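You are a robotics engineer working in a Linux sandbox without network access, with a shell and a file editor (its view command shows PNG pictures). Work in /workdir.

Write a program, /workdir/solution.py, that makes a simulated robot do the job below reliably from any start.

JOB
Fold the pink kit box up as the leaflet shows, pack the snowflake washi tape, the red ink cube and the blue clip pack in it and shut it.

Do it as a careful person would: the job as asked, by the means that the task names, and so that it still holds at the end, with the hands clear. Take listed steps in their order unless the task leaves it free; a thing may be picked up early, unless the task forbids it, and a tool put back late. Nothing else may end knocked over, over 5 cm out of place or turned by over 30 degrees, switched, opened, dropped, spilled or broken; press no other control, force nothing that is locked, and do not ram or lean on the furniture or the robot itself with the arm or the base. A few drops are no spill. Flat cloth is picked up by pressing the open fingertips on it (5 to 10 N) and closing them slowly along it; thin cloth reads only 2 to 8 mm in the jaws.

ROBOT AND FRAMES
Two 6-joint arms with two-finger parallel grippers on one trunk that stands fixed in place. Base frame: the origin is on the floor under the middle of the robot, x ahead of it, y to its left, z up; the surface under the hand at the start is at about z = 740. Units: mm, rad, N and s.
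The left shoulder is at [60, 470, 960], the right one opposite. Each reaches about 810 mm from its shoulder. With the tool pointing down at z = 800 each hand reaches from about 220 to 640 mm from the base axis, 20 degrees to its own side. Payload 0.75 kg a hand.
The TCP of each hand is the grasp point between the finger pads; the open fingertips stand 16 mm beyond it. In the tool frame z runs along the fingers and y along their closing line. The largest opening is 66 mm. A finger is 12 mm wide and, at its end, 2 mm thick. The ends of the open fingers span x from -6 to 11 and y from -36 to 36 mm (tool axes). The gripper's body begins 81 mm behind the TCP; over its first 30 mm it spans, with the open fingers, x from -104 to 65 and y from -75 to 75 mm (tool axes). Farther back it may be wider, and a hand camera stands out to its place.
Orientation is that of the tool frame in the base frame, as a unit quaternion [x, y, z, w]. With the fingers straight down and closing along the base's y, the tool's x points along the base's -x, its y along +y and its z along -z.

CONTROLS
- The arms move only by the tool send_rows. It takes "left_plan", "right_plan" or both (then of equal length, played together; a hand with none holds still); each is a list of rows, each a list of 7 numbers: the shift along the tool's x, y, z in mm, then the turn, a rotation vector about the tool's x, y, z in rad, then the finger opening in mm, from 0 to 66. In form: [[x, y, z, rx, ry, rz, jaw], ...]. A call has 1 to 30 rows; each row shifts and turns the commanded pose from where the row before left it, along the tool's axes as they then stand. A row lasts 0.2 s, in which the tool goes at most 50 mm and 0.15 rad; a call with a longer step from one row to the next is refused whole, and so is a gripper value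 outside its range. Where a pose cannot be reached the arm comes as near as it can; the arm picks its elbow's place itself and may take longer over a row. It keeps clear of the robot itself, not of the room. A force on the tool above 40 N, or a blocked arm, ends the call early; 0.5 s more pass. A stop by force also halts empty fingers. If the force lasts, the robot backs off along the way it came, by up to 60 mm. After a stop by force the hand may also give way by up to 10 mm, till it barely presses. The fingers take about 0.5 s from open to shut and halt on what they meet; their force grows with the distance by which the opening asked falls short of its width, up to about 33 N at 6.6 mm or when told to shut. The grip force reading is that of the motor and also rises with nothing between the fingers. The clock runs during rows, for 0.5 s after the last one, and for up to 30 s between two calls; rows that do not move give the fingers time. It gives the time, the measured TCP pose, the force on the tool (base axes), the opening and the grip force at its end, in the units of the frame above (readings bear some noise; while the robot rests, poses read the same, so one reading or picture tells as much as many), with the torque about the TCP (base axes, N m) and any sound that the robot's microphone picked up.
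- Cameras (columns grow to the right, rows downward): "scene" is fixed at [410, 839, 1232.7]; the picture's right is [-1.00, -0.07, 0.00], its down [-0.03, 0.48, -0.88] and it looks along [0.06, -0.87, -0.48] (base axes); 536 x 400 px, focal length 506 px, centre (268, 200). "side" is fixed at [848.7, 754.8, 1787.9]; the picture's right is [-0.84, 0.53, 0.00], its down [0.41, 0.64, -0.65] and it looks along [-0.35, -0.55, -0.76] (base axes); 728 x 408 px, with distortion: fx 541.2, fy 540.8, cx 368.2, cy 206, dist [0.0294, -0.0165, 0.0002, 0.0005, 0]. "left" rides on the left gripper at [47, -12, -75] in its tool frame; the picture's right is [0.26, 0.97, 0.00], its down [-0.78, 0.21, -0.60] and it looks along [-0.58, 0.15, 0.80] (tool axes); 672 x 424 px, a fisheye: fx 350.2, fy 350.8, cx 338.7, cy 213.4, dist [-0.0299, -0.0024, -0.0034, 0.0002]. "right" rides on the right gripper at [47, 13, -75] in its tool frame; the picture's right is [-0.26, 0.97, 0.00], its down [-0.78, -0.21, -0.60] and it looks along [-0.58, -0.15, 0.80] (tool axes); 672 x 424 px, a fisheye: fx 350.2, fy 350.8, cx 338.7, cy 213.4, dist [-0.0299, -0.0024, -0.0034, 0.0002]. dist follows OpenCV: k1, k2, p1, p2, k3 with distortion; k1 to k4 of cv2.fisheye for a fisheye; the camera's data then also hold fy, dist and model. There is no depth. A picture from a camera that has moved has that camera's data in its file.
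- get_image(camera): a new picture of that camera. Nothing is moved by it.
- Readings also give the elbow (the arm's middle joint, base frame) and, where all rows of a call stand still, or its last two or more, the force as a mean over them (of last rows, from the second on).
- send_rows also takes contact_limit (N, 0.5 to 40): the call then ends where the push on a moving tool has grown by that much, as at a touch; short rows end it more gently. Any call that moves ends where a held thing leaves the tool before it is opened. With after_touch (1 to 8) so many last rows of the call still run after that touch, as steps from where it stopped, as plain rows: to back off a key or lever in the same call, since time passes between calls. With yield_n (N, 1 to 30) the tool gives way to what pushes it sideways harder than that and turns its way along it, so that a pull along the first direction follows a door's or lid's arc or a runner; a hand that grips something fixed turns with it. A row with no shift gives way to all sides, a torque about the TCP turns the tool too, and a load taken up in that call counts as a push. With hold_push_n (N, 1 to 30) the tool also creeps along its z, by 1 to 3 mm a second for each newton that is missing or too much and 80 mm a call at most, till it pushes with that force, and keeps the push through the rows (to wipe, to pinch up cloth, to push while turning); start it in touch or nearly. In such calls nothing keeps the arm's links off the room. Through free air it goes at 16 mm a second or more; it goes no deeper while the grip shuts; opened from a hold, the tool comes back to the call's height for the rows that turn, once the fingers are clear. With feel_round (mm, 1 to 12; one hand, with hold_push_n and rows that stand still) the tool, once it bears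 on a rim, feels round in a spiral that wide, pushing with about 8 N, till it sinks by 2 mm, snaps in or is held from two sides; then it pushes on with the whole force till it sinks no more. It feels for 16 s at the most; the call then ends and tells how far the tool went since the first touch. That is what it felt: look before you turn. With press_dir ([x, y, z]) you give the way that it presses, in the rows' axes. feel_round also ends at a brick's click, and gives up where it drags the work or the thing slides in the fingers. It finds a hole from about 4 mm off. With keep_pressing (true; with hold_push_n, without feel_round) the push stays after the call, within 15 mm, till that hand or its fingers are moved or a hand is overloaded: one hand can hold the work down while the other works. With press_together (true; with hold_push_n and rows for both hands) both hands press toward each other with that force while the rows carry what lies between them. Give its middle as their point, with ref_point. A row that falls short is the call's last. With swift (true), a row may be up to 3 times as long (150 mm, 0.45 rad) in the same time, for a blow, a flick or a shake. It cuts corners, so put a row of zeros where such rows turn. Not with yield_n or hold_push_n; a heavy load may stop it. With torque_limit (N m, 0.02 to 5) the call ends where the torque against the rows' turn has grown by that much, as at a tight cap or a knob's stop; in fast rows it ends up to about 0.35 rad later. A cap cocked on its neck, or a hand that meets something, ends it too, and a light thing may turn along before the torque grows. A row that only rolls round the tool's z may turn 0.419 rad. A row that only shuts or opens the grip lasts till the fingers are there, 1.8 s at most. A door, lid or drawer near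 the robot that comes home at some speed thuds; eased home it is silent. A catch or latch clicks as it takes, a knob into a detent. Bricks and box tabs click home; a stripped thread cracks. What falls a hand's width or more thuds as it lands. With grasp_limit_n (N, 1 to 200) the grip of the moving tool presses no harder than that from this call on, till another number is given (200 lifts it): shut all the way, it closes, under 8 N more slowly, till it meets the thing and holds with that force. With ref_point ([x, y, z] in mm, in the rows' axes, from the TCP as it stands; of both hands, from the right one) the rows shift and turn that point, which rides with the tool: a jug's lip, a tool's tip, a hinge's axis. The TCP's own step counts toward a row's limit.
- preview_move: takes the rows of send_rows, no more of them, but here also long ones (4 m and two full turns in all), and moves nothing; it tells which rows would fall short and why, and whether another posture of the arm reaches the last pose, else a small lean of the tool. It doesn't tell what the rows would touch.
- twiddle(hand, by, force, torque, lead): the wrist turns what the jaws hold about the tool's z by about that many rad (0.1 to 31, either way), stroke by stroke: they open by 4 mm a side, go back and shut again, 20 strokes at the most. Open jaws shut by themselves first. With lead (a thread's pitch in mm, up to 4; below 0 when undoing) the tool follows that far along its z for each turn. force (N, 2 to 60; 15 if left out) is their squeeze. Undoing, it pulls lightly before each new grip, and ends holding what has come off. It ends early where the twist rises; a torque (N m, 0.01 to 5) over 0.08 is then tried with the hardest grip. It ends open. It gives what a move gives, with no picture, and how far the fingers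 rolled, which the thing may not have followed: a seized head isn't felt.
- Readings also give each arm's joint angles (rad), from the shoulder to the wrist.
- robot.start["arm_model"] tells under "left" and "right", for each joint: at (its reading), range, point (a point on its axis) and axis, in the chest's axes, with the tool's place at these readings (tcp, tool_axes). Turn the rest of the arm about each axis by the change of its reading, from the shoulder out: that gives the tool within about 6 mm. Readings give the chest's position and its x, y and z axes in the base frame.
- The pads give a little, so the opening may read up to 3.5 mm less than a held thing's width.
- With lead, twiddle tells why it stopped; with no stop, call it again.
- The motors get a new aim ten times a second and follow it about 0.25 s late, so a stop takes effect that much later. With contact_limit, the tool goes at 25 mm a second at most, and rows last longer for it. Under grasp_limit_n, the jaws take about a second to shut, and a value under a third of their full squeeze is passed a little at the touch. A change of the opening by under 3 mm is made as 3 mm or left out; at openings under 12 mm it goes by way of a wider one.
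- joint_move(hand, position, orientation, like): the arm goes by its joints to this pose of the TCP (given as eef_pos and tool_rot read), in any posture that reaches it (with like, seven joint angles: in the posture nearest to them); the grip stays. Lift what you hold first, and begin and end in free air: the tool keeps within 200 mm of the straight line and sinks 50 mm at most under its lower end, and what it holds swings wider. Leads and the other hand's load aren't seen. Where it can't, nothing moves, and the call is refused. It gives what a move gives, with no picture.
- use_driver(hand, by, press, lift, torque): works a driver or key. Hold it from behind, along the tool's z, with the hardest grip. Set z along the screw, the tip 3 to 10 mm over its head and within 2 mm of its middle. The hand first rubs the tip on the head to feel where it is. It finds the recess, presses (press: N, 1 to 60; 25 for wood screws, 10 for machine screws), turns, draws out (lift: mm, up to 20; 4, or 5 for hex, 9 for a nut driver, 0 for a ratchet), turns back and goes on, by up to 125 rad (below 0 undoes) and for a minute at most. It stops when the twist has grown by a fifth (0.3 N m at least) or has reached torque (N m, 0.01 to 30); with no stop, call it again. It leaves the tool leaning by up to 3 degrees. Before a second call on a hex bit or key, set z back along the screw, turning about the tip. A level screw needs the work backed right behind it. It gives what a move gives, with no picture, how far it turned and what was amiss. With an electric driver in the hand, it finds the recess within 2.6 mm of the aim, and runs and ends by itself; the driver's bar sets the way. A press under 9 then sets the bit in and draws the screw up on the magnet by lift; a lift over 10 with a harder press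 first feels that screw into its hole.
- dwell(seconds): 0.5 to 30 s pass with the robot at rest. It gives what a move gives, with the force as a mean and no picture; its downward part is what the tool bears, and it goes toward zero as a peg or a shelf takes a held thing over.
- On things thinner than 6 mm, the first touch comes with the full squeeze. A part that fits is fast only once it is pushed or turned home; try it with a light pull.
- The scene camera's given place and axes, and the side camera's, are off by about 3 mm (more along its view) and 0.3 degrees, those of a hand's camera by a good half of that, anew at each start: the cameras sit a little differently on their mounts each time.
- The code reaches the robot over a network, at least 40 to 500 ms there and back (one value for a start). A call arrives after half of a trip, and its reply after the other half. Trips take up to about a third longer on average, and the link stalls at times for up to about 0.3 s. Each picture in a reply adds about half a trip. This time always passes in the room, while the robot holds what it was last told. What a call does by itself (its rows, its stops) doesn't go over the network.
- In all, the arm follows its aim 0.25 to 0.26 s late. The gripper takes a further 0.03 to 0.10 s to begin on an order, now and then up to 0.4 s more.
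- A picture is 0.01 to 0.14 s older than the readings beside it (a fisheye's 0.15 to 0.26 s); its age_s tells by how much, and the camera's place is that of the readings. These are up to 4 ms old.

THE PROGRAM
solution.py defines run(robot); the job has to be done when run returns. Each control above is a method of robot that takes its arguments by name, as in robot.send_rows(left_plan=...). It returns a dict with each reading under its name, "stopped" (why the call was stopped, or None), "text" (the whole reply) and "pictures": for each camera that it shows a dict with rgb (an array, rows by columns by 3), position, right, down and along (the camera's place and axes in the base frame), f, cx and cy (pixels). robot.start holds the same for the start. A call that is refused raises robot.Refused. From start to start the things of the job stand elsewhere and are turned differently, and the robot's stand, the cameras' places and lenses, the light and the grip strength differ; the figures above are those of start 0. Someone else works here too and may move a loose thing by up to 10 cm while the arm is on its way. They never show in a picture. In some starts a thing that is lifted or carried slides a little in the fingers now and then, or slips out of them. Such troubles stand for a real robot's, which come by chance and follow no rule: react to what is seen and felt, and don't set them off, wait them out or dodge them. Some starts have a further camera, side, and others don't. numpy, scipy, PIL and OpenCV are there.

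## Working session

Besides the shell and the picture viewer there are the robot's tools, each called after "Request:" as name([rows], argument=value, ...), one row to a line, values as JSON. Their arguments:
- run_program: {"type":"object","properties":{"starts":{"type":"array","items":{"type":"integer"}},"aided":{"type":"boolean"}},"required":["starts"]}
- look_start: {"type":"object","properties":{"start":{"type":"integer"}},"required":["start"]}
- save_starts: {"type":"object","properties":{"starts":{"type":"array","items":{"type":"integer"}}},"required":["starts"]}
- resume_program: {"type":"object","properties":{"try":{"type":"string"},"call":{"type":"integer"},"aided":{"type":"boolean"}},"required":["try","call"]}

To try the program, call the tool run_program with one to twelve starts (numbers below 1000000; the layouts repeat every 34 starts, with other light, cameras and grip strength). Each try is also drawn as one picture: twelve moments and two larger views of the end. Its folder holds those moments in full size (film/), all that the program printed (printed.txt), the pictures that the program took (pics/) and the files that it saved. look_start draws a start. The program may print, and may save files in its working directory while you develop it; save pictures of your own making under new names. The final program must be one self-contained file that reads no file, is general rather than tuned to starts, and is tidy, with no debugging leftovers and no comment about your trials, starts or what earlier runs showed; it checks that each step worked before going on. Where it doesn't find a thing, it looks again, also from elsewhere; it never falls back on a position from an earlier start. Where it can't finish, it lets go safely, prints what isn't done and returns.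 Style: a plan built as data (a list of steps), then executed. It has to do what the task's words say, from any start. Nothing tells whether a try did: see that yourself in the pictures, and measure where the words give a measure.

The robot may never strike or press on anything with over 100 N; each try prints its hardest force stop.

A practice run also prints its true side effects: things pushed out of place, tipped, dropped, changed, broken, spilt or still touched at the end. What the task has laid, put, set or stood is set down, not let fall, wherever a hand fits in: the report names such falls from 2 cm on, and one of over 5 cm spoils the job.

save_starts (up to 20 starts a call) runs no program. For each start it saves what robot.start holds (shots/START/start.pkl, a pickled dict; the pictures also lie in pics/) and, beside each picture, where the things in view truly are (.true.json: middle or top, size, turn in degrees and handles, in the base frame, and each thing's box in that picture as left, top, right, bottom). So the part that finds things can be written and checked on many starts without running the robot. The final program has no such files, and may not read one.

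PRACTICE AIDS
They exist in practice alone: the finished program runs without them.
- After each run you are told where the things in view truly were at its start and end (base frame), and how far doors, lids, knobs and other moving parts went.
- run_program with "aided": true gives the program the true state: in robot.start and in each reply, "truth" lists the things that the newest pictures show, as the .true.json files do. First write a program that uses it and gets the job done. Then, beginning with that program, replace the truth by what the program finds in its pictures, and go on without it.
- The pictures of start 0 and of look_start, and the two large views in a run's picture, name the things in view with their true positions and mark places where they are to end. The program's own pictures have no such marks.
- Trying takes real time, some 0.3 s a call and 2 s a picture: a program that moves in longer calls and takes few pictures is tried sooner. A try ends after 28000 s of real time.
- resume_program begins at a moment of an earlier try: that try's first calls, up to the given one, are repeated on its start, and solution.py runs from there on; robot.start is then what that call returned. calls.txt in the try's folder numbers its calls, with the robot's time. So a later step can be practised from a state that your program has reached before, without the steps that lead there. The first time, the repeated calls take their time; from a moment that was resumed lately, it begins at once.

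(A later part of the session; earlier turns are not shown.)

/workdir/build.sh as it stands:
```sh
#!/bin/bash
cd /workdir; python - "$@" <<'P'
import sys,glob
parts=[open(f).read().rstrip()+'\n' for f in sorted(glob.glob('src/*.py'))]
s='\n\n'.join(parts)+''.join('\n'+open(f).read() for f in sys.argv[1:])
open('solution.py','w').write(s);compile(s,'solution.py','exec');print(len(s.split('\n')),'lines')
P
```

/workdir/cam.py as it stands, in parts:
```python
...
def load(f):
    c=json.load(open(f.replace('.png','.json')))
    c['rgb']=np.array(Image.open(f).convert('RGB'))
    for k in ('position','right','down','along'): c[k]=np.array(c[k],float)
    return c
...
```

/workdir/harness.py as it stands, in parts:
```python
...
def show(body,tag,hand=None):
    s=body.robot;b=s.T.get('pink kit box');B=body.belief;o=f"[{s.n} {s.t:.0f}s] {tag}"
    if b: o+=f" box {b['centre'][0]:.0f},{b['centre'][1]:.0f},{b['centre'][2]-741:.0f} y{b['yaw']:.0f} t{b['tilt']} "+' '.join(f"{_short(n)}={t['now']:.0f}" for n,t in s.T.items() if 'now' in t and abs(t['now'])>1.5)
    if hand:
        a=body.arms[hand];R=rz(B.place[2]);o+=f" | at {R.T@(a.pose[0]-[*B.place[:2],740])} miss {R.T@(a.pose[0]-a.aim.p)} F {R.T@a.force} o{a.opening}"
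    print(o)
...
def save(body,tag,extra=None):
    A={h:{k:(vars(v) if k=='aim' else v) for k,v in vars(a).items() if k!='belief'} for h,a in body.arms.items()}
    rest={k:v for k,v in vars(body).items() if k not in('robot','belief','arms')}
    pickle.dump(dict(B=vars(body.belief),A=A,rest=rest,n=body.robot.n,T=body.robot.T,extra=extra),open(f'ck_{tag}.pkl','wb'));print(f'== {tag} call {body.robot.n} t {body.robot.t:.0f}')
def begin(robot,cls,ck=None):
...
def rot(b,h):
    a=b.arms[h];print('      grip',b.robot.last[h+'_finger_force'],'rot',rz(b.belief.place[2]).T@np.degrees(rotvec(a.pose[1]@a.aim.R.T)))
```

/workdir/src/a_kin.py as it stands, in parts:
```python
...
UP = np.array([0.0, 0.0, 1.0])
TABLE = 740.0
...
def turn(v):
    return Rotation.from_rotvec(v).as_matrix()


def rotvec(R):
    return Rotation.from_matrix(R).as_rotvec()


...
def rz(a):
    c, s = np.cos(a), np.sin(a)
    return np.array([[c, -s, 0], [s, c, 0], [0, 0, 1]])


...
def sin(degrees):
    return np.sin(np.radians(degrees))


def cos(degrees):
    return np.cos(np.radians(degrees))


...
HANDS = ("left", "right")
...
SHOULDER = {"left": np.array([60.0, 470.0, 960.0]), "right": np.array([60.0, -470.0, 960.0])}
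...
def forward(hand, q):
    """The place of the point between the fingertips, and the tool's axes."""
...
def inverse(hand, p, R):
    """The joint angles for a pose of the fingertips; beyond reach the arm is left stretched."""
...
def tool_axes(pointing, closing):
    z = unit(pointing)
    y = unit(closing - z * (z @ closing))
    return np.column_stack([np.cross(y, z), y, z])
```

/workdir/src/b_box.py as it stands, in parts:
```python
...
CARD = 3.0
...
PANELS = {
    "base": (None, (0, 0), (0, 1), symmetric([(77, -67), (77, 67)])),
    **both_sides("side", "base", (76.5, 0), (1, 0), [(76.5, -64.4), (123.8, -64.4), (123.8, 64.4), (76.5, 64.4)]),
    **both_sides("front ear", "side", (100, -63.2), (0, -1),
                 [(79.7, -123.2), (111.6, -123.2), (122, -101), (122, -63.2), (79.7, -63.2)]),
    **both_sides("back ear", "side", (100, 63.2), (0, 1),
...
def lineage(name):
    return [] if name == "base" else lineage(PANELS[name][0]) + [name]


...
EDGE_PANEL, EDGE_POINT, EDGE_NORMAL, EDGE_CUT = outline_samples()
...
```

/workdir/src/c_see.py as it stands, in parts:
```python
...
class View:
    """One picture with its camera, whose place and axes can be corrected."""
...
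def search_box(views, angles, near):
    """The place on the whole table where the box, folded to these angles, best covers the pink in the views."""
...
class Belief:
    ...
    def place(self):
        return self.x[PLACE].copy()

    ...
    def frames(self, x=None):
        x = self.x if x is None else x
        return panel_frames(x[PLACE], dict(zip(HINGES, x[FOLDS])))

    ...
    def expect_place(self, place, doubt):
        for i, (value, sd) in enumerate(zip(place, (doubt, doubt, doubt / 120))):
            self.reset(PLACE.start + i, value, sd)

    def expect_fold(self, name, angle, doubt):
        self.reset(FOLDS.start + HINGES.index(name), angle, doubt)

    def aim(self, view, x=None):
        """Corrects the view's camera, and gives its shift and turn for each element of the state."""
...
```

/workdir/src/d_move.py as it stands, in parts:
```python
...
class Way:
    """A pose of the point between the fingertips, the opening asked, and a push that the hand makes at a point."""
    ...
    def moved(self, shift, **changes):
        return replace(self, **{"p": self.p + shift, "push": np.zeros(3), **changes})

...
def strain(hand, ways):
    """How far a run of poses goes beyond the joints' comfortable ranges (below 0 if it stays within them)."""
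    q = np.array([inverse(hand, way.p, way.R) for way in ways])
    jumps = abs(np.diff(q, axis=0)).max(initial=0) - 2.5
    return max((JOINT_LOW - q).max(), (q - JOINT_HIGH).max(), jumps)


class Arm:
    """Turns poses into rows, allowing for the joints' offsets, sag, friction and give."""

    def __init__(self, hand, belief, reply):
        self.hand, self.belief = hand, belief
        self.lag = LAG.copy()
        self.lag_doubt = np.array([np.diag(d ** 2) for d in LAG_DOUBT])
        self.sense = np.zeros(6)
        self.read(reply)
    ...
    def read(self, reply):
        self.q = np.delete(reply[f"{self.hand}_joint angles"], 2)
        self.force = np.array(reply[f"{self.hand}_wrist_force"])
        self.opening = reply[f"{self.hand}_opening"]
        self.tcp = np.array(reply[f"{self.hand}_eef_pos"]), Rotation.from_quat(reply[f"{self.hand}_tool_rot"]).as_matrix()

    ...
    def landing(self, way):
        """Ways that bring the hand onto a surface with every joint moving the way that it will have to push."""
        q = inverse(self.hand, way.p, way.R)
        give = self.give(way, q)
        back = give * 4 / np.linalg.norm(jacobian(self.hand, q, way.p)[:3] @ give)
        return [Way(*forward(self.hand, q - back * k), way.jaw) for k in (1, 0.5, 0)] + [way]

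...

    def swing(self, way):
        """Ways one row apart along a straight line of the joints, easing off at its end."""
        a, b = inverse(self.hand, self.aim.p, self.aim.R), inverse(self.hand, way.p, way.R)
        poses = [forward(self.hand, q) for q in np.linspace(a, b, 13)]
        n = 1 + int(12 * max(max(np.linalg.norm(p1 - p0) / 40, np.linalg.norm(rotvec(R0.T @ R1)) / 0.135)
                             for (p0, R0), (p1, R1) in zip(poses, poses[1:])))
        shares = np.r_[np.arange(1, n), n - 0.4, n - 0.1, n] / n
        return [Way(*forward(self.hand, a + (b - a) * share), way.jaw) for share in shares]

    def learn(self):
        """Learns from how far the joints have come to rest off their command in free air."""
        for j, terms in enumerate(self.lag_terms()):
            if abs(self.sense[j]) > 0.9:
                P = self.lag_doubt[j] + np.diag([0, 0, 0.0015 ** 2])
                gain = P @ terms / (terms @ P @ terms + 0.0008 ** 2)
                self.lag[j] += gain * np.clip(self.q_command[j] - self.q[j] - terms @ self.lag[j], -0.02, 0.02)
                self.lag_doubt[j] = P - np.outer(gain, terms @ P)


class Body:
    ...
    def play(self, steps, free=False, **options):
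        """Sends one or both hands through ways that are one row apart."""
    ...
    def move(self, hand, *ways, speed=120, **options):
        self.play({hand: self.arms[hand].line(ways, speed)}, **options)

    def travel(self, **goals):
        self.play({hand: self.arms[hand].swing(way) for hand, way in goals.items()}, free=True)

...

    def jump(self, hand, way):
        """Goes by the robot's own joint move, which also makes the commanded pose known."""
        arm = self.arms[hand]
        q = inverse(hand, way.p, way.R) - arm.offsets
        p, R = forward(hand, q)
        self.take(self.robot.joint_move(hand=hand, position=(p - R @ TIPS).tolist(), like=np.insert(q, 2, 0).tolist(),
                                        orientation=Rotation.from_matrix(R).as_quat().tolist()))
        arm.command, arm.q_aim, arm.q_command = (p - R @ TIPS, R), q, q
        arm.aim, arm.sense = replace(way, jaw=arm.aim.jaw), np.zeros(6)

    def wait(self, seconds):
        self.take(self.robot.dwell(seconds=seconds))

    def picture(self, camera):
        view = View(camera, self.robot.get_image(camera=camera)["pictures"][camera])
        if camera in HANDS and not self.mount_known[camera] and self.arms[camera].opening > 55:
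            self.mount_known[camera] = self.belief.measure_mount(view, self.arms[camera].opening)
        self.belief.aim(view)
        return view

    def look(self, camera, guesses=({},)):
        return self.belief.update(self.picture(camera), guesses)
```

Request:
resume_program(try="017_start19", call=8, aided=true)

```text
start 19: the program ran to its end; ended at 103 s after 40 calls; force stops 0; side effects: none; picture: runs/020_start19/film.png
truly, at the start (base frame, mm): pink kit box middle [411.0, 219.0, 741.0], turned 7.0 degrees; snowflake washi tape middle [485.0, -61.0, 757.0], turned -85.0 degrees; pink kit box inside top [410.0, 220.0, 743.0], turned 7.0 degrees; red ink cube middle [407.0, -53.0, 757.0], turned 83.0 degrees; blue clip pack middle [335.0, -21.0, 757.0], turned 69.0 degrees; pink kit box back wall middle [400.0, 308.0, 741.0], turned to -0.0 degrees (shut 90.0, open 0.0); pink kit box left back ear middle [301.0, 295.0, 741.0], turned to 0.0 degrees (shut 90.0, open 0.0); pink kit box left side middle [311.0, 206.0, 741.0], turned to -0.0 degrees (shut 90.0, open 0.0); pink kit box lid middle [389.0, 392.0, 741.0], turned to -0.0 degrees (shut 90.0, open 0.0); pink kit box left lid wing middle [300.0, 384.0, 741.0], turned to 0.0 degrees (shut 90.0, open 0.0); pink kit box right back ear middle [499.0, 320.0, 741.0], turned to 0.0 degrees (shut 90.0, open 0.0); pink kit box right side middle [510.0, 231.0, 741.0], turned to -0.0 degrees (shut 90.0, open 0.0); pink kit box front wall middle [422.0, 129.0, 741.0], turned to -0.0 degrees (shut 90.0, open 0.0); pink kit box left front ear middle [323.0, 115.0, 741.0], turned to -0.0 degrees (shut 90.0, open 0.0); pink kit box right lid wing middle [478.0, 406.0, 741.0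], turned to 0.0 degrees (shut 90.0, open 0.0); pink kit box wall top middle [425.0, 102.0, 741.0], turned to -0.0 degrees (shut 90.0, open 0.0)
truly, at the end (base frame, mm): pink kit box middle [430.0, 204.0, 776.0], turned 9.0 degrees; snowflake washi tape middle [485.0, -61.0, 757.0], turned -85.0 degrees; pink kit box inside top [429.0, 205.0, 777.0], turned 9.0 degrees; red ink cube middle [407.0, -54.0, 757.0], turned 83.0 degrees; blue clip pack middle [334.0, -22.0, 757.0], turned 69.0 degrees; pink kit box lid flap middle [385.0, 455.0, 785.0], turned to 0.3 degrees (shut 90.0, open 0.0); pink kit box lid middle [399.0, 376.0, 782.0], turned to -0.0 degrees (shut 90.0, open 0.0); pink kit box right lid wing middle [479.0, 392.0, 819.0], turned to 7.4 degrees (shut 90.0, open 0.0); pink kit box left lid wing middle [316.0, 365.0, 754.0], turned to 23.3 degrees (shut 90.0, open 0.0); pink kit box back wall middle [414.0, 293.0, 779.0], turned to 0.1 degrees (shut 90.0, open 0.0); pink kit box right back ear middle [504.0, 307.0, 819.0], turned to -0.1 degrees (shut 90.0, open 0.0); pink kit box left back ear middle [322.0, 276.0, 748.0], turned to 0.2 degrees (shut 90.0, open 0.0); pink kit box right side middle [521.0, 219.0, 816.0], turned to 3.9 degrees (shut 90.0, open 0.0); pink kit box left side middle [337.0, 188.0, 745.0], turned to 20.8 degrees (shut 90.0, open 0.0); pink kit box front wall middle [446.0, 115.0, 773.0], turned to 0.0 degrees (shut 90.0, open 0.0); pink kit box right front ear middle [537.0, 128.0, 813.0], turned to 0.3 degrees (shut 90.0, open 0.0)
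truly, parts that move: pink kit box back wall turns from 90 (shut) to 0 (open) degrees: -0 at the start, -1.6 to 0.1 on the way, 0.1 at the end; pink kit box left back ear turns from 90 (shut) to 0 (open) degrees: 0 at the start, 0 to 0.2 on the way, 0.2 at the end; pink kit box left side turns from 90 (shut) to 0 (open) degrees: -0 at the start, -0 to 48.3 on the way, 20.8 at the end; pink kit box lid turns from 90 (shut) to 0 (open) degrees: -0 at the start, -0.6 to -0 on the way, -0 at the end; pink kit box left lid wing turns from 90 (shut) to 0 (open) degrees: 0 at the start, 0 to 52.3 on the way, 23.3 at the end; pink kit box right back ear turns from 90 (shut) to 0 (open) degrees: 0 at the start, -0.1 to 0.2 on the way, -0.1 at the end; pink kit box right side turns from 90 (shut) to 0 (open) degrees: -0 at the start, -0 to 14.5 on the way, 3.9 at the end; pink kit box front wall turns from 90 (shut) to 0 (open) degrees: -0 at the start, -0 to 0.6 on the way, 0 at the end
ook 26 left ok (234, 237) [407.4 221.2   3.7] 
[28 59s] down box 409,220,1 y4 t0 ls=21 rs=4 | at [-87.7 186.3   2.4] miss [-7.2 -0.7 -0.2] F [-7.6 -5.1 30.7] o59.5
      grip 2.6 rot [ 0.2  0.8 -0.1]
[29 61s] squeeze box 409,220,1 y4 t0 ls=21 llw=3 rs=4 | at [-89.  186.8   2.4] miss [-4.1 -0.2 -0.1] F [-0.7 -2.7 19.9] o46.7
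      grip 9.7 rot [-0.1  0.3  0.1]
[30 63s] roll box 407,220,1 y4 t0 ls=21 llw=15 rs=4 | at [-89.9 186.9   7.1] miss [-1.6 -0.1 -0.1] F [ 0.6 -1.1 16.3] o45.4
      grip 8.2 rot [-0.4 -0.3  0. ]
[31 66s] roll box 407,220,1 y4 t0 ls=21 llw=52 rs=4 | at [-84.1 186.6  18.8] miss [-4.3 -0.4 -0. ] F [-11.9  -1.9  24.5] o37.4
      grip 4.8 rot [-0.1 -0.1 -0.4]
[32 68s] open box 411,220,1 y3 t0 ls=21 llw=23 rs=4 | at [-84.6 188.9  75.9] miss [-4.8  1.9 -2.9] F [ 3.9 -0.9 -1.4] o65.9
   look 34 left ok (185, 185) [410.7 220.4   3.3] 
[36 75s] down box 411,220,1 y3 t0 ls=21 llw=23 rs=4 | at [ 83.4 190.    2.7] miss [2.9 3.  0.1] F [ 5.   1.2 14.6] o59.2
      grip 0.6 rot [-0.  -0.6  0.6]
[37 77s] squeeze box 411,220,1 y3 t0 ls=21 llw=23 rs=4 rlw=4 | at [ 84.8 189.    3.3] miss [-0.   2.   0.7] F [ 2.7  0.7 10.7] o49.6
      grip 9.6 rot [ 0.1 -0.2  0.3]
[38 80s] roll box 411,220,1 y3 t0 ls=21 llw=23 rs=4 rlw=17 | at [ 83.8 189.8   7.7] miss [-0.3  2.8  0.3] F [ 5.1  0.7 10.3] o49.0
      grip 9.1 rot [0.  0.1 0.5]
[39 83s] roll box 411,219,1 y4 t0 ls=21 llw=23 rs=4 rlw=7 | at [ 74.5 188.1  17.3] miss [-0.3  1.1 -2. ] F [ 1.9  0.2 19.6] o35.8
      grip 0.1 rot [-0.6  3.   1.2]
[40 85s] open box 409,218,1 y5 t0 ls=21 llw=23 rs=4 rlw=7 | at [ 76.8 184.7  75.1] miss [ 2.  -2.3 -4.3] F [ 1.6 -1.  -2.1] o65.9
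   look 42 left FAIL (33, 88) [410.7 220.4   3.3] rlw=20/7
[44 94s] down box 409,218,1 y5 t0 ls=21 llw=23 rs=4 rlw=7 | at [ -4.2 251.9   3.2] miss [-4.2  7.2  0.6] F [ 5.   6.  11.2] o59.5
      grip 1.9 rot [-0.1  0.7  0.5]
[45 96s] squeeze box 408,218,0 y5 t0 ls=21 llw=23 rs=4 rlw=7 | at [ -5.9 251.6   3.2] miss [-5.9  2.5  0.5] F [3.2 1.  4.5] o41.6
      grip 0.0 rot [ 0.  1. -1.]
[46 98s] roll box 407,215,1 y5 t0 ls=21 llw=23 rs=4 rlw=7 | at [ -8.2 250.2   5.7] miss [-8.2 -0.8 -1.1] F [-2.3  0.3 12. ] o33.3
      grip 0.1 rot [-1.   2.  -0.3]
[47 101s] roll box 407,215,1 y5 t0 ls=21 llw=23 rs=4 rlw=7 | at [ -5.7 244.2  15.3] miss [-5.7  0.2 -2.6] F [ 3.6  5.4 20.4] o30.1
      grip 0.2 rot [-3.5  2.2  2. ]
[48 103s] open box 430,204,35 y9 t23 ls=21 llw=23 rs=4 rlw=7 | at [ -5.7 242.7  74.9] miss [-5.7 -1.3 -2.9] F [ 3.  -1.4 -2.4] o65.9
```

```bash
cd /workdir; head -28 $(ls -d runs/* | tail -1)/printed.txt
```

```text
   look 10 left ok (106, 106) [407.9 218.5   7. ] 
[12 26s] down box 411,219,0 y7 t0  | at [94.3  0.9  3.3] miss [5.3 0.9 0.4] F [ 5.8 -2.3 16. ] o65.9
      grip 0.1 rot [-0.8 -0.6  0.5]
[13 28s] squeeze box 411,219,0 y7 t0 rs=3 | at [95.4  1.2  2.9] miss [2.1 1.2 0.3] F [ 3.3 -1.3 12.7] o53.8
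      grip 9.4 rot [ 0.1 -0.2  0.1]
[14 30s] roll box 411,219,0 y7 t0 rs=14 | at [95.2  1.3  7.9] miss [0.5 1.3 0.1] F [ 1.   0.2 14.2] o53.4
      grip 8.1 rot [-0.1  0.6  0.2]
[15 33s] roll box 410,218,0 y7 t0 rs=4 | at [86.1  2.6 19.1] miss [ 0.8  2.6 -2.3] F [ 5.  -1.8 17.7] o41.0
      grip 0.0 rot [-2.2  1.9  2.6]
[16 35s] open box 401,218,50 y5 t1 bw=-2 rs=4 | at [85.4 -1.2 79. ] miss [ 0.1 -1.2 -2.4] F [ 1.4 -2.8 -2.4] o65.9
   look 18 left ok (132, 135) [399.2 220.7   4.7] 
[20 42s] down box 401,218,1 y5 t0 rs=4 | at [-93.3  -1.3   3.2] miss [-4.4 -1.3  0.3] F [-3.3 -1.5 17.4] o65.9
      grip 0.1 rot [ 0.3  0.3 -0.6]
[21 44s] squeeze box 401,218,0 y5 t0 ls=3 rs=4 | at [-95.9  -1.2   3.3] miss [-2.6 -1.2  0.8] F [-0.6 -1.  15.9] o51.8
      grip 10.1 rot [-0.1  0.3 -0.5]
[22 46s] roll box 401,219,0 y5 t0 ls=14 rs=4 | at [-95.9  -1.3   8.5] miss [-0.7 -1.3  0.9] F [-1.8  0.6 17.9] o50.9
      grip 8.7 rot [-0.4 -0.4 -0.2]
[23 49s] roll box 401,218,0 y4 t0 ls=48 rs=4 | at [-91.1  -0.6  21. ] miss [-4.6 -0.6 -0.1] F [-8.6 -0.5 24. ] o44.2
      grip 8.0 rot [ 0.5 -1.5 -2.7]
[24 52s] open box 409,220,1 y4 t0 ls=21 rs=4 | at [-83.5   0.2  78.6] miss [ 2.9  0.2 -2.5] F [ 3.  -2.5 -1.6] o65.6
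   look 26 left ok (234, 237) [407.4 221.2   3.7] 
[28 59s] down box 409,220,1 y4 t0 ls=21 rs=4 | at [-87.7 186.3   2.4] miss [-7.2 -0.7 -0.2] F [-7.6 -5.1 30.7] o59.5
      grip 2.6 rot [ 0.2  0.8 -0.1]
[29 61s] squeeze box 409,220,1 y4 t0 ls=21 llw=3 rs=4 | at [-89.  186.8   2.4] miss [-4.1 -0.2 -0.1] F [-0.7 -2.7 19.9] o46.7
      grip 9.7 rot [-0.1  0.3  0.1]
[30 63s] roll box 407,220,1 y4 t0 ls=21 llw=15 rs=4 | at [-89.9 186.9   7.1] miss [-1.6 -0.1 -0.1] F [ 0.6 -1.1 16.3] o45.4
      grip 8.2 rot [-0.4 -0.3  0. ]
[31 66s] roll box 407,220,1 y4 t0 ls=21 llw=52 rs=4 | at [-84.1 186.6  18.8] miss [-4.3 -0.4 -0. ] F [-11.9  -1.9  24.5] o37.4
```

```bash
cd /workdir; ls runs/020_start19/film; python - <<'E'
from PIL import Image
import glob
f=sorted(glob.glob('runs/020_start19/film/*'))
im=Image.open(f[-1]);print(im.size)
im.crop((150,60,450,330)).resize((900,810),Image.LANCZOS).save('v/a.png')
E
```

```text
00_20s.png
01_26s.png
02_40s.png
03_46s.png
04_52s.png
05_59s.png
06_73s.png
07_80s.png
08_85s.png
09_91s.png
10_103s.png
11_103s.png
(640, 400)
```

View /workdir/v/a.png

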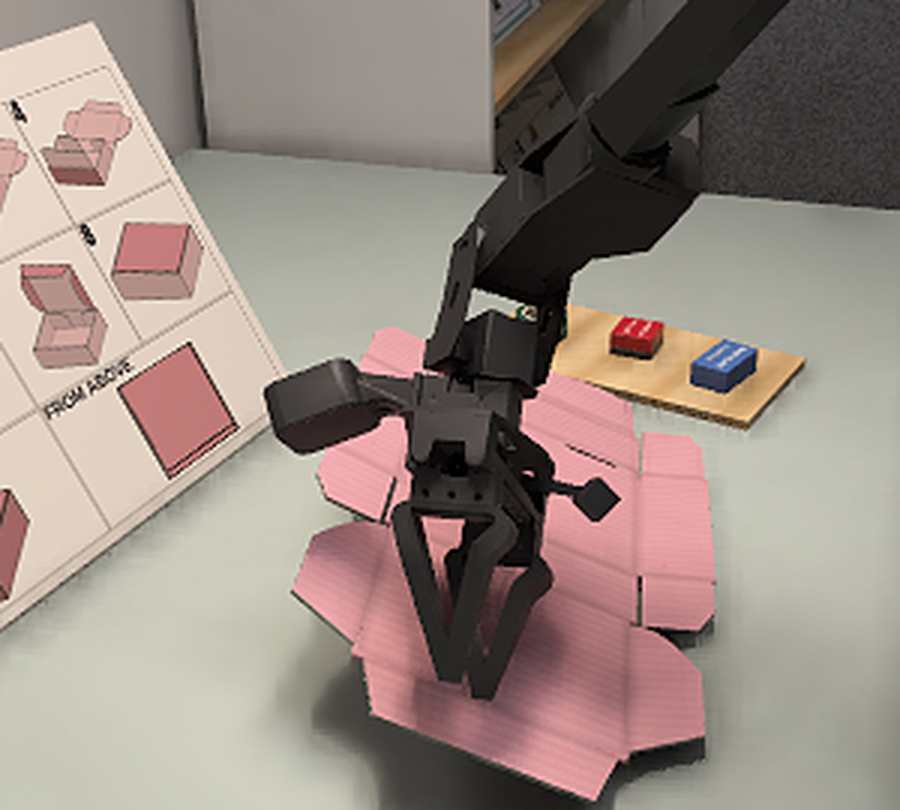

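```bash
cd /workdir
cat lay.py; python - <<'E'
import json,glob,numpy as np
for s in range(34):
    T={}
    for f in glob.glob(f'shots/{s}/pics/*.true.json'):
        d=json.load(open(f))
        for t in (d if isinstance(d,list) else d.get('things',d.get('truth',[]))): T[t['name']]=t
    b=T.get('pink kit box');g=[T.get(n) for n in('snowflake washi tape','red ink cube','blue clip pack')]
    print(s,b and (np.round(b['centre'][:2]).astype(int),b['yaw']),[x and (int(x['centre'][0]),int(x['centre'][1])) for x in g],len(glob.glob(f'shots/{s}/pics/*side.png')),[n for n in T if 'pink' not in n and n not in('snowflake washi tape','red ink cube','blue clip pack')])
E
```

```text
import json,glob,numpy as np,cv2
from cam import *
def things(s):
    T={}
    for f in glob.glob(f'shots/{s}/pics/*.true.json'):
        for t in json.load(open(f))['things']: T[t['name']]=t
    return T
if __name__=='__main__':
    tiles=[]
    for s in range(0,34):
        c=load(f'shots/{s}/pics/000_side.png')
        im=warp(c,[900,600,740],[0,-1,0],[-1,0,0],275,200,4).copy()
        cv2.putText(im,str(s),(3,14),0,.5,(255,255,0),1)
        px=lambda x,y:(int((600-y)/4),int((900-x)/4))
        for x in(200,400,600): cv2.line(im,px(x,600),px(x,560),(255,0,0))
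        cv2.circle(im,px(60,-470),int(680/4),(0,0,255));cv2.line(im,px(900,0),px(860,0),(255,0,0))
        tiles.append(im)
    tiles+=[tiles[0]*0]*2
    Image.fromarray(np.vstack([np.hstack(tiles[i*6:i*6+6]) for i in range(6)])).save('v/a.png')
    print(sorted(set(k for s in range(34) for k in things(s))))
0 (array([431, 146]), -51.0) [(393, -103), (421, -177), (424, -256)] 1 ['goods board']
1 (array([335,  33]), -111.0) [(296, -212), (353, -267), (390, -336)] 1 []
2 (array([395, 121]), -87.0) [(323, -212), (324, -133), (349, -58)] 1 ['goods board']
3 (array([454, 199]), 15.0) [(286, -100), (365, -94), (442, -113)] 1 ['goods board']
4 (array([379, 106]), -43.0) [(349, -119), (347, -198), (321, -273)] 1 ['goods board']
5 (array([327, 109]), -48.0) [(316, -289), (289, -215), (287, -136)] 1 ['goods board']
6 (array([466,  82]), -33.0) [(387, -174), (353, -246), (299, -304)] 1 ['goods board']
7 (array([376, 136]), -69.0) [(422, -199), (392, -126), (386, -48)] 1 ['goods board']
8 (array([445, 199]), 0.0) [(363, -59), (411, -122), (437, -197)] 1 ['goods board']
9 (array([387, 214]), -103.0) [(306, -140), (351, -75), (414, -27)] 1 []
10 (array([389, 211]), -100.0) [(359, -75), (393, -147), (403, -225)] 1 ['goods board']
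11 (array([384, 164]), -56.0) [(371, -228), (362, -150), (378, -73)] 1 ['goods board']
12 (array([406, 151]), -40.0) [(481, -84), (430, -144), (363, -186)] 1 ['goods board']
13 (array([465, 305]), 142.0) [(423, -176), (420, -97), (441, -21)] 1 ['goods board']
14 (array([406, 180]), -28.0) [(451, -68), (374, -88), (296, -82)] 1 ['goods board']
15 (array([510, 273]), -18.0) [(485, -106), (420, -151), (345, -174)] 1 ['goods board']
16 (array([392, 213]), -63.0) [(287, -100), (366, -90), (443, -106)] 1 ['goods board']
17 (array([330, 228]), -70.0) [(356, -4), (358, -83), (336, -159)] 1 ['goods board']
18 (array([441, 252]), -63.0) [(460, -158), (385, -133), (322, -85)] 1 ['goods board']
19 (array([411, 219]), 7.0) [(485, -61), (407, -53), (335, -21)] 1 []
20 (array([377, 192]), -84.0) [(358, -37), (357, -116), (332, -191)] 1 ['goods board']
21 (array([405, 166]), -86.0) [(365, -176), (394, -103), (445, -42)] 1 ['goods board']
22 (array([438, 266]), -59.0) [(433, -61), (453, -137), (447, -216)] 1 ['goods board']
23 (array([341, 197]), -97.0) [(387, -29), (370, -106), (330, -174)] 1 ['goods board']
24 (array([441, 134]), 0.0) [(414, -112), (424, -191), (409, -268)] 1 ['goods board']
25 (array([371, 280]), -90.0) [(373, -144), (366, -65), (384, 11)] 1 ['goods board']
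26 (array([446, 233]), 32.0) [(331, -217), (306, -142), (306, -63)] 1 ['goods board']
27 (array([465,  80]), 15.0) [(496, -184), (420, -205), (341, -202)] 1 ['goods board']
28 (array([410, 116]), -32.0) [(294, -209), (357, -161), (431, -135)] 1 ['goods board']
29 (array([396, 140]), -16.0) [(475, -236), (400, -213), (336, -166)] 1 ['goods board']
30 (array([436, 112]), -21.0) [(432, -143), (429, -222), (402, -296)] 1 ['goods board']
31 (array([326, 165]), -85.0) [(317, -73), (342, -148), (343, -227)] 1 []
32 (array([379, 259]), -106.0) [(477, -99), (399, -85), (329, -48)] 1 ['goods board']
33 (array([430, 293]), -99.0) [(507, 57), (481, -18), (434, -81)] 1 ['goods board']
```

```bash
cd /workdir
git mv 2>/dev/null; mv src/e_skills.py old_skills.py
cat > src/e_room.py <<'E'
# ---------------------------------------------------------------- Keeping clear

DOWN = tool_axes(-UP, np.array([0.0, 1.0, 0.0]))
PARKED = {"left": Way(np.array([300.0, 400.0, 990.0]), DOWN), "right": Way(np.array([300.0, -400.0, 990.0]), DOWN)}
OTHER = {"left": "right", "right": "left"}
STAND_EDGE, STAND_TOP, FREE_DEPTH = 188.0, 838.0, 600.0

# The gripper's rail, wrist and camera brackets: from and to along x, half their width, from and to behind the tips.
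HAND_BLOCKS = np.array([(-30, 18, 75, 97, 121), (-40, 32, 36, 97, 250), (-108, -30, 22, 91, 156), (20, 55, 22, 80, 105)])
BLOCK_POINTS = np.array([(x, y, -d) for low, high, half, near, far in HAND_BLOCKS
                         for x in np.linspace(low, high, 3) for y in np.linspace(-half, half, 2 + half // 15)
                         for d in np.linspace(near, far, 2 + (far - near) // 40)])
FINGER_POINTS = np.array([(x, y, -d) for d in (0, 15, 30, 48, 75) for y in (0, min(27, 1.5 + 0.51 * d))
                          for x in (max(-33, -5 - 0.54 * d), min(24, 5 + 0.37 * d))])


def hand_points(way):
    finger = FINGER_POINTS + [0, way.jaw / 2, 0]
    return np.vstack([BLOCK_POINTS, finger, finger * [1, -1, 1]]) @ way.R.T + way.p


def hand_distance(way, points):
    """How near the gripper comes to some points; below 0 if one lies inside it."""
    x, y, z = ((points - way.p) @ way.R).T
    depth, y = -z, abs(y)
    back = y - way.jaw / 2
    parts = [[z, -back, 0.89 * (back - 1.5 - 0.51 * depth), back - 27, depth - 100,
              0.94 * (x - 5 - 0.37 * depth), 0.88 * (-x - 5 - 0.54 * depth), x - 24, -x - 33]]
    parts += [[low - x, x - high, y - half, near - depth, depth - far] for low, high, half, near, far in HAND_BLOCKS]
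    return min(np.max(part, 0).min(initial=99) for part in parts)


def raised_card(frames, but=None):
    """Outline points of the panels that stand off the table, leaving out one panel and all that hangs on it."""
    points = np.concatenate([EDGE_POINT[EDGE_PANEL == i] @ R.T + t for i, (name, (R, t)) in enumerate(frames.items())
                             if but not in lineage(name)])
    return points[points[:, 2] > TABLE + 12]


def room(hand, ways, card, others=()):
    """The least room, in mm to spare, that a hand has along some poses: to the joints' limits, the table, the
    robot's stand, points of card and the other hand in some poses."""
    spare = min(30.0, -100 * strain(hand, ways))
    theirs = np.concatenate([hand_points(way) for way in others] or [np.zeros((0, 3))])
    for way in ways if spare > 0 else ():
        points = hand_points(way)
        x, z = points[:, 0], points[:, 2]
        spare = min(spare, z[:len(BLOCK_POINTS)].min() - TABLE - 12, np.maximum(x - STAND_EDGE, z - STAND_TOP).min() - 4,
                    FREE_DEPTH - x.max(), 2 * hand_distance(way, card) - 6, hand_distance(way, theirs) - 12)
    return spare - 100 * (strain(hand, ways) > 0)


def leaning(azimuth, lean, roll):
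    """The tool pointing down, leant toward a side and turned about itself; all in degrees."""
    return turn(np.radians(lean) * np.array([-sin(azimuth), cos(azimuth), 0])) @ rz(np.radians(roll)) @ DOWN


def attitudes(leans, step=30):
    return [(lean, leaning(azimuth, lean, roll)) for lean in leans for azimuth in range(0, 360 if lean else 1, step)
            for roll in range(0, 360, step)]


def touching(point, R, push):
    """Shut fingertips that press on a level surface."""
    return Way(point + UP * (5 * abs(R[2, 0]) + 1.5 * abs(R[2, 1])), R, 0.0, np.asarray(push, float))
E
cat > src/f_skills.py <<'E'
# ---------------------------------------------------------------- Skills

class Crease:
    """Places and hand poses about a crease. Angles count from the flat panel, as the fold's do."""

    def __init__(self, frames, name, along=0.0, flip=1):
        parent, hinge, outward, _ = PANELS[name]
        R, t = frames[parent]
        self.out, self.up, self.flip = R @ [*outward, 0], R[:, 2], flip
        self.origin = t + R @ [*hinge, 0] + np.cross(self.out, self.up) * along

    def ray(self, angle):
        return self.out * cos(angle) + self.up * sin(angle)

    def point(self, radius, angle, outside=0.0):
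        return self.origin + radius * self.ray(angle) + outside * self.ray(angle - 90)

    def hand(self, point, finger, angle, gap, squeeze=0.0, push=np.zeros(3)):
        """The fingers parallel to a panel at this angle, with the outer (1) or inner (-1) one's tip at a point."""
        lever = finger * gap / 2 * self.ray(angle - 90)
        R = tool_axes(-self.ray(angle), self.flip * self.ray(angle - 90))
        return Way(point - lever, R, max(0.0, gap - squeeze), push, lever)


def lift_ways(crease, length, pitch, gap=60):
    """The outer fingertip lands beside a flat panel, pushes on its edge and takes it up by friction."""
    down = crease.hand(crease.point(length + 7, 0, CARD / 2), 1, pitch, gap, push=-3 * UP)
    push = [crease.hand(crease.point(length, 0, CARD / 2), 1, pitch, gap, push=-2 * UP - force * crease.out)
            for force in (2, 13, 13)]
    rise = [crease.hand(crease.point(length, a, CARD / 2), 1, pitch, gap, push=3 * crease.ray(a + 90) - 13 * crease.ray(a))
            for a in np.r_[0:10:2, 10:46:3.5]]
    return down, push, rise


def sweep_ways(crease, length, pitch, first, last, gap=60):
    """The outer finger catches the edge of a raised panel on its pad, then pushes the panel over with its tip."""
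    depth = 10.0
    catch = lambda a, out=0.0: crease.point(length + out, a, CARD / 2) - depth * crease.ray(pitch)
    ways = [crease.hand(catch(first, 8), 1, pitch, gap)]
    for a in np.arange(first, pitch, 7):
        ways.append(crease.hand(catch(a), 1, pitch, gap, push=3 * crease.ray(a + 90) - np.interp(a, (20, 55), (7, 0)) * crease.ray(a)))
    for a in np.linspace(pitch, last, 8):
        ways.append(crease.hand(crease.point(length - depth, a, CARD / 2), 1, pitch, gap, push=4 * crease.ray(a + 90)))
    return ways


class Worker(Body):
    """What the hands can do with the box."""

    def at(self, x, y, z):
        return np.array([*self.belief.place[:2], TABLE]) + self.along(x, y, z)

    def along(self, x, y, z):
        return rz(self.belief.place[2]) @ [x, y, z]

    def card(self, but=None):
        return raised_card(self.belief.frames(), but)

    def go(self, hand, way):
        """Takes a hand through free air, by a detour if the straight way has no room."""
        arm, card, others = self.arms[hand], self.card(), [self.arms[OTHER[hand]].aim]
        start, parked = arm.aim, replace(PARKED[hand], jaw=way.jaw)
        lifted = lambda w, z: w.moved(UP * max(0.0, TABLE + z - w.p[2]))
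        routes = [[way]] + [[lifted(start, z), lifted(way, z), way] for z in (90, 160, 240)]
        routes += [[lifted(start, z), parked, lifted(way, z), way] for z in (90, 160, 240)]
        best = (-np.inf, [])
        for route in routes:
            steps = [step for a, b in zip([start] + route, route) for step in swing(hand, a, b, b is way)]
            inner = [step for step in steps if min(np.linalg.norm(step.p - w.p) for w in (start, way)) > 15] or steps
            low = min(step.p[2] for step in steps) - min(start.p[2], way.p[2], TABLE + 45) + 5
            best = max(best, (min(room(hand, inner, card, others), low, 3), steps), key=lambda pair: pair[0])
            if best[0] >= 3:
                break
        if best[0] < 0: print('   go: tight', best[0])
        self.play({hand: best[1]}, free=True)

    def touch_down(self, hand, way, *then):
        steps = self.arms[hand].landing(way)
        self.go(hand, steps[0].moved(25 * UP))
        self.move(hand, steps[0], speed=60, free=True)
        self.move(hand, *steps[1:], *then, speed=20)

    def rise(self, hand, height=60):
        way = self.arms[hand].aim
        self.move(hand, way.moved(0), way.moved(8 * UP), way.moved(height * UP))

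    def choose_hold(self, hand, spots, force, others, card=None):
        """The place and attitude in which a hand can hold the card down with most room."""
        card = self.card() if card is None else card
        ways = [(touching(spot, R, -force * UP), lean) for spot in spots for lean, R in attitudes((0, 15, 30, 42))]
        scored = [(room(hand, [way], card, others) - lean / 10, way) for way, lean in ways]
        score, way = max(scored, key=lambda pair: pair[0])
        print('   hold', round(score), way.p - self.at(0, 0, 0), way.R[:, 2] * 100, way.R[:, 0] * 100)
        return way

    def view_from(self, hand, target, attitude):
        return Way(target + attitude @ [70.0, 0, -140], attitude)

    def calibrate(self, hand, target):
        """Looks at the box in three attitudes that differ, which shows the offsets of the arm's joints."""
        toward = np.degrees(np.arctan2(*(SHOULDER[hand] - target)[1::-1]))
        for side, lean, roll in ((0, 10, 0), (70, 25, 70), (-70, 25, -70)):
            ways = [self.view_from(hand, target, leaning(toward + side * k, lean + more, toward + 180 + roll * j))
                    for more in (0, 15) for k in (1, 0.5) for j in (1, 0.5)]
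            ways = [way for way in ways if room(hand, [way], self.card(), [self.arms[OTHER[hand]].aim]) > 3]
            if ways:
                self.go(hand, ways[0])
                self.look(hand)
E
python - <<'E'
s=open('src/d_move.py').read()
a=s.index('    def swing(self, way):');b=s.index('    def learn(self):')
s=s[:a]+s[b:]
s=s.replace('''class Arm:''','''def swing(hand, start, end, ease):
    """Ways one row apart along a straight line of the joints, if asked easing off at its end."""
    a, b = inverse(hand, start.p, start.R), inverse(hand, end.p, end.R)
    poses = [forward(hand, q) for q in np.linspace(a, b, 13)]
    n = int(np.ceil(12 * max(max(np.linalg.norm(p1 - p0) / 40, np.linalg.norm(rotvec(R0.T @ R1)) / 0.135)
                             for (p0, R0), (p1, R1) in zip(poses, poses[1:])) - 0.01))
    shares = np.r_[np.arange(1, n), n - 0.4, n - 0.1, n] / n if ease and n else np.arange(1, n + 1) / n
    return [Way(*forward(hand, a + (b - a) * share), end.jaw) for share in shares] or [end] * ease


class Arm:''')
a=s.index('    def travel(self, **goals):');b=s.index('    def jump(self')
s=s[:a]+s[b:]
open('src/d_move.py','w').write(s)
E
cat > x3.py <<'E'
def run(robot):
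    b=begin(robot,Worker);B=b.belief;L=b.arms['left']
    B.expect_place(search_box([View(c,robot.start['pictures'][c]) for c in b.fixed_cameras],B.angles,np.array([400,180.]))[1],8)
    for h in('right','left'): b.jump(h,PARKED[h])
    b.calibrate('right',b.at(0,-50,0));b.go('right',PARKED['right'])
    b.calibrate('left',b.at(0,0,0))
    print(np.degrees(L.offsets),np.degrees(b.arms['right'].offsets))
    save(b,'cal')
    # drag test
    w=touching(b.at(0,0,3),leaning(0,0,-50),-12*UP)
    b.touch_down('left',w);show(b,'down','left')
    for d in ((0,-15,0),(0,-30,0),(-15,-30,0)):
        b.move('left',replace(w,p=w.p+d),speed=30);show(b,'drag','left')
    b.rise('left');b.move('left',L.aim.moved(40*UP,jaw=66));B.expect_place(B.place+[-10,-25,0],12);b.look('left')
    # rotation by two fingertips on the base, then on a side
    for spot in((0,0,3),(-100,0,3),(0,-90,3)):
        r0=np.degrees(B.place[2])+(90 if spot[1] else 0)
        r0=min((r0,r0+180,r0-180),key=lambda r:abs(r+50))
        w=Way(b.at(*spot),leaning(0,0,r0),66,-15*UP)
        b.touch_down('left',w);show(b,'down','left')
        b.move('left',replace(w,R=rz(.26)@w.R),speed=20);show(b,'turn','left');rot(b,'left');print(b.robot.last['left_wrist_torque'])
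        b.rise('left',100);B.expect_place(B.place,12);b.look('left')
    save(b,'drag')
E
./build.sh harness.py x3.py
```

```text
914 lines
```

Request:
run_program(starts=[29], aided=true)

```text
start 29: the program ran to its end; ended at 84 s after 42 calls; force stops 0; side effects: none; picture: runs/021_start29/film.png
truly, at the start (base frame, mm): pink kit box middle [396.0, 140.0, 741.0], turned -16.0 degrees; snowflake washi tape middle [475.0, -236.0, 757.0], turned -97.0 degrees; pink kit box inside top [396.0, 142.0, 743.0], turned -16.0 degrees; red ink cube middle [400.0, -213.0, 757.0], turned 71.0 degrees; blue clip pack middle [336.0, -166.0, 757.0], turned 57.0 degrees; goods board middle [403.0, -205.0, 744.0], turned 63.0 degrees; pink kit box front wall middle [371.0, 53.0, 741.0], turned to -0.0 degrees (shut 90.0, open 0.0); pink kit box left front ear middle [275.0, 78.0, 741.0], turned to -0.0 degrees (shut 90.0, open 0.0); pink kit box wall top middle [364.0, 27.0, 741.0], turned to -0.0 degrees (shut 90.0, open 0.0); pink kit box inner wall middle [357.0, 2.0, 741.0], turned to 0.0 degrees (shut 90.0, open 0.0); pink kit box left side middle [299.0, 167.0, 741.0], turned to -0.0 degrees (shut 90.0, open 0.0); pink kit box right front ear middle [467.0, 24.0, 741.0], turned to -0.0 degrees (shut 90.0, open 0.0); pink kit box back wall middle [420.0, 227.0, 741.0], turned to -0.0 degrees (shut 90.0, open 0.0); pink kit box right side middle [492.0, 113.0, 741.0], turned to -0.0 degrees (shut 90.0, open 0.0); pink kit box left back ear middle [324.0, 254.0, 741.0], turned to 0.0 degrees (shut 90.0, open 0.0); pink kit box right back ear middle [516.0, 200.0, 741.0], turned to 0.0 degrees (shut 90.0, open 0.0)
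truly, at the end (base frame, mm): pink kit box middle [380.0, 123.0, 742.0], turned -14.0 degrees; snowflake washi tape middle [475.0, -236.0, 757.0], turned -97.0 degrees; pink kit box inside top [380.0, 125.0, 743.0], turned -14.0 degrees; red ink cube middle [400.0, -213.0, 757.0], turned 71.0 degrees; blue clip pack middle [336.0, -166.0, 757.0], turned 57.0 degrees; pink kit box front wall middle [358.0, 36.0, 741.0], turned to 0.0 degrees (shut 90.0, open 0.0); pink kit box wall top middle [351.0, 10.0, 742.0], turned to 0.1 degrees (shut 90.0, open 0.0); pink kit box inner wall middle [344.0, -16.0, 742.0], turned to 0.0 degrees (shut 90.0, open 0.0); pink kit box left front ear middle [260.0, 58.0, 742.0], turned to 0.0 degrees (shut 90.0, open 0.0); pink kit box right front ear middle [454.0, 9.0, 742.0], turned to 0.0 degrees (shut 90.0, open 0.0); pink kit box left side middle [283.0, 148.0, 742.0], turned to -0.0 degrees (shut 90.0, open 0.0); pink kit box right side middle [477.0, 98.0, 742.0], turned to 0.0 degrees (shut 90.0, open 0.0); pink kit box back wall middle [403.0, 210.0, 742.0], turned to -0.0 degrees (shut 90.0, open 0.0); pink kit box left back ear middle [306.0, 235.0, 742.0], turned to 0.0 degrees (shut 90.0, open 0.0); pink kit box right back ear middle [499.0, 185.0, 742.0], turned to 0.0 degrees (shut 90.0, open 0.0); goods board middle [403.0, -205.0, 744.0], turned 63.0 degrees
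truly, parts that move: pink kit box front wall turns from 90 (shut) to 0 (open) degrees: -0 at the start, -0 to -0 on the way, 0 at the end; pink kit box left front ear turns from 90 (shut) to 0 (open) degrees: -0 at the start, -0 to -0 on the way, 0 at the end; pink kit box wall top turns from 90 (shut) to 0 (open) degrees: -0 at the start, -0 to 0.1 on the way, 0.1 at the end; pink kit box inner wall turns from 90 (shut) to 0 (open) degrees: 0 at the start, 0 to 0 on the way, 0 at the end; pink kit box left side turns from 90 (shut) to 0 (open) degrees: -0 at the start, -0 to 0.1 on the way, -0 at the end; pink kit box right front ear turns from 90 (shut) to 0 (open) degrees: -0 at the start, -0 to -0 on the way, 0 at the end; pink kit box back wall turns from 90 (shut) to 0 (open) degrees: -0 at the start, -0 to -0 on the way, -0 at the end; pink kit box right side turns from 90 (shut) to 0 (open) degrees: -0 at the start, -0 to -0 on the way, 0 at the end
   look 4 right ok (223, 222) [400.2 139.4 -17.6] 
   look 6 right ok (248, 250) [400.2 139.1 -16.3] 
   look 8 right ok (206, 214) [399.6 138.1 -16.2] 
   look 11 left ok (208, 206) [394.5 140.9 -15.7] 
   look 13 left ok (183, 185) [392.6 142.  -15.5] 
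   look 15 left ok (164, 163) [391.3 142.7 -15.3] 
[-0.4 -0.5  0.6  0.   1.6 -1.4] [ 0.2 -0.3  0.2  0.7 -0.3 -3.6]
== cal call 15 t 33
[18 40s] down box 396,140,0 y-16 t0  | at [-0.9  0.8  3. ] miss [-0.9  0.8 -0. ] F [ 0.5  0.4 17. ] o0.0
[19 41s] drag box 400,133,0 y-15 t0  | at [ 5.2 -5.1  3. ] miss [1.3 9.3 0. ] F [-6.5  6.4 16.4] o0.0
[20 43s] drag box 404,120,0 y-15 t0  | at [ 12.4 -16.5   3.7] miss [ 4.5 12.4  0.7] F [-5.6  6.5 15.8] o0.0
[21 44s] drag box 391,117,0 y-16 t0  | at [ -0.7 -24.3   3.4] miss [5.8 8.6 0.4] F [5.  1.  5.5] o0.0
   look 24 left ok (150, 150) [383.8 118.1 -15.6] 
[27 54s] down box 389,115,0 y-16 t0  | at [ 1.6 -0.5  3. ] miss [ 1.6 -0.5  0. ] F [ 2.6 -3.2 15.4] o65.8
[28 56s] turn box 385,118,0 y-16 t0  | at [5.4 3.  3.3] miss [5.4 3.  0.3] F [ 6.3 -1.3 11. ] o65.8
      grip 0.0 rot [-0.  -1.  -0.1]
[0.45, 0.09, -0.22]
   look 30 left ok (176, 175) [379.4 120.6 -15.3] 
[33 65s] down box 384,118,1 y-16 t0  | at [-99.6  -1.7   3.3] miss [ 0.4 -1.7  0.3] F [ 0.7 -2.  15.6] o65.5
[34 68s] turn box 382,122,1 y-15 t0  | at [-96.7   1.6   2.5] miss [ 3.3  1.6 -0.5] F [ 5.5 -1.6 10.2] o65.8
      grip 0.0 rot [-0.1 -0.4 -0.4]
[0.37, 0.04, -0.24]
   look 36 left ok (202, 201) [375.2 125.  -14.2] 
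[39 78s] down box 380,123,1 y-14 t0  | at [  0.1 -90.    2.5] miss [ 0.1  0.  -0.5] F [ 2.2 -1.1 15.8] o65.8
[40 81s] turn box 380,123,1 y-14 t0  | at [  0.2 -93.2   2.4] miss [ 0.2 -3.2 -0.6] F [ 1.4 -1.1 12.3] o66.0
      grip 0.0 rot [-0.5 -0.3 -0.7]
[0.15, -0.26, -0.24]
   look 42 left ok (101, 100) [376.7 125.1 -14.3] 
== drag call 42 t 83
```

```bash
cd /workdir
cat > x4.py <<'E'
def fold_flat(b,name,length,last,hold_spots,alongs=(0,)):
    B=b.belief;card=b.card(name)
    def path(hand,along,flip,pitch):
        c=Crease(B.frames(),name,along,flip);down,push,rise=lift_ways(c,length,pitch)
        return [down]+rise[::5]+sweep_ways(c,length,pitch,15,last)[::3]
    opts=[(h,a,f,p) for h in HANDS for a in alongs for f in(1,-1) for p in(78,70)]
    sc=[room(o[0],path(*o),card) for o in opts];print([(o,round(s)) for o,s in zip(opts,sc) if s>-50])
    hand,along,flip,pitch=o=opts[int(np.argmax(sc))];holder=OTHER[hand]
    b.go(holder,PARKED[holder])
    w=path(*o)[0];b.go(hand,w.moved(100*UP));b.look(hand)
    hold=b.choose_hold(holder,[b.at(*s) for s in hold_spots],22,path(*o)+[b.arms[hand].aim])
    b.touch_down(holder,hold);show(b,'hold',holder)
    b.look(hand)
    c=Crease(B.frames(),name,along,flip);down,push,rise=lift_ways(c,length,pitch)
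    b.touch_down(hand,down);show(b,'down',hand)
    b.move(hand,*push,speed=20);show(b,'push',hand)
    b.move(hand,*rise[:6]);show(b,'rise',hand)
    b.move(hand,*rise[6:]);show(b,'rise',hand)
    sw=sweep_ways(c,length,pitch,15,last)
    b.move(hand,b.arms[hand].aim.moved(10*c.ray(35)),sw[0].moved(12*UP),sw[0],speed=60);show(b,'under',hand)
    b.move(hand,*sw[1:8]);show(b,'sweep',hand)
    b.move(hand,*sw[8:]);show(b,'sweep',hand);b.picture('side')
    b.wait(8);show(b,'held',hand)
    b.move(hand,*[s.moved(0) for s in sw[:-9:-2]],sw[-8].moved(8*c.out),sw[-8].moved(8*c.out+70*UP));show(b,'off',hand)
    B.expect_fold(name,80,12);B.expect_place(B.place,4);b.look(hand,({name:80},{name:0},{name:30}))
    b.rise(holder);show(b,'end',holder)
def run(robot):
    b=begin(robot,Worker,'/workdir/runs/021_start29/ck_drag.pkl')
    for name,s in(('left side',1),('right side',-1)):
        fold_flat(b,name,47.3,138,[(s*x,y,3) for x in(15,40) for y in(0,-15)],(0,15,-15))
        save(b,name[0])
E
./build.sh harness.py x4.py
```

```text
922 lines
```

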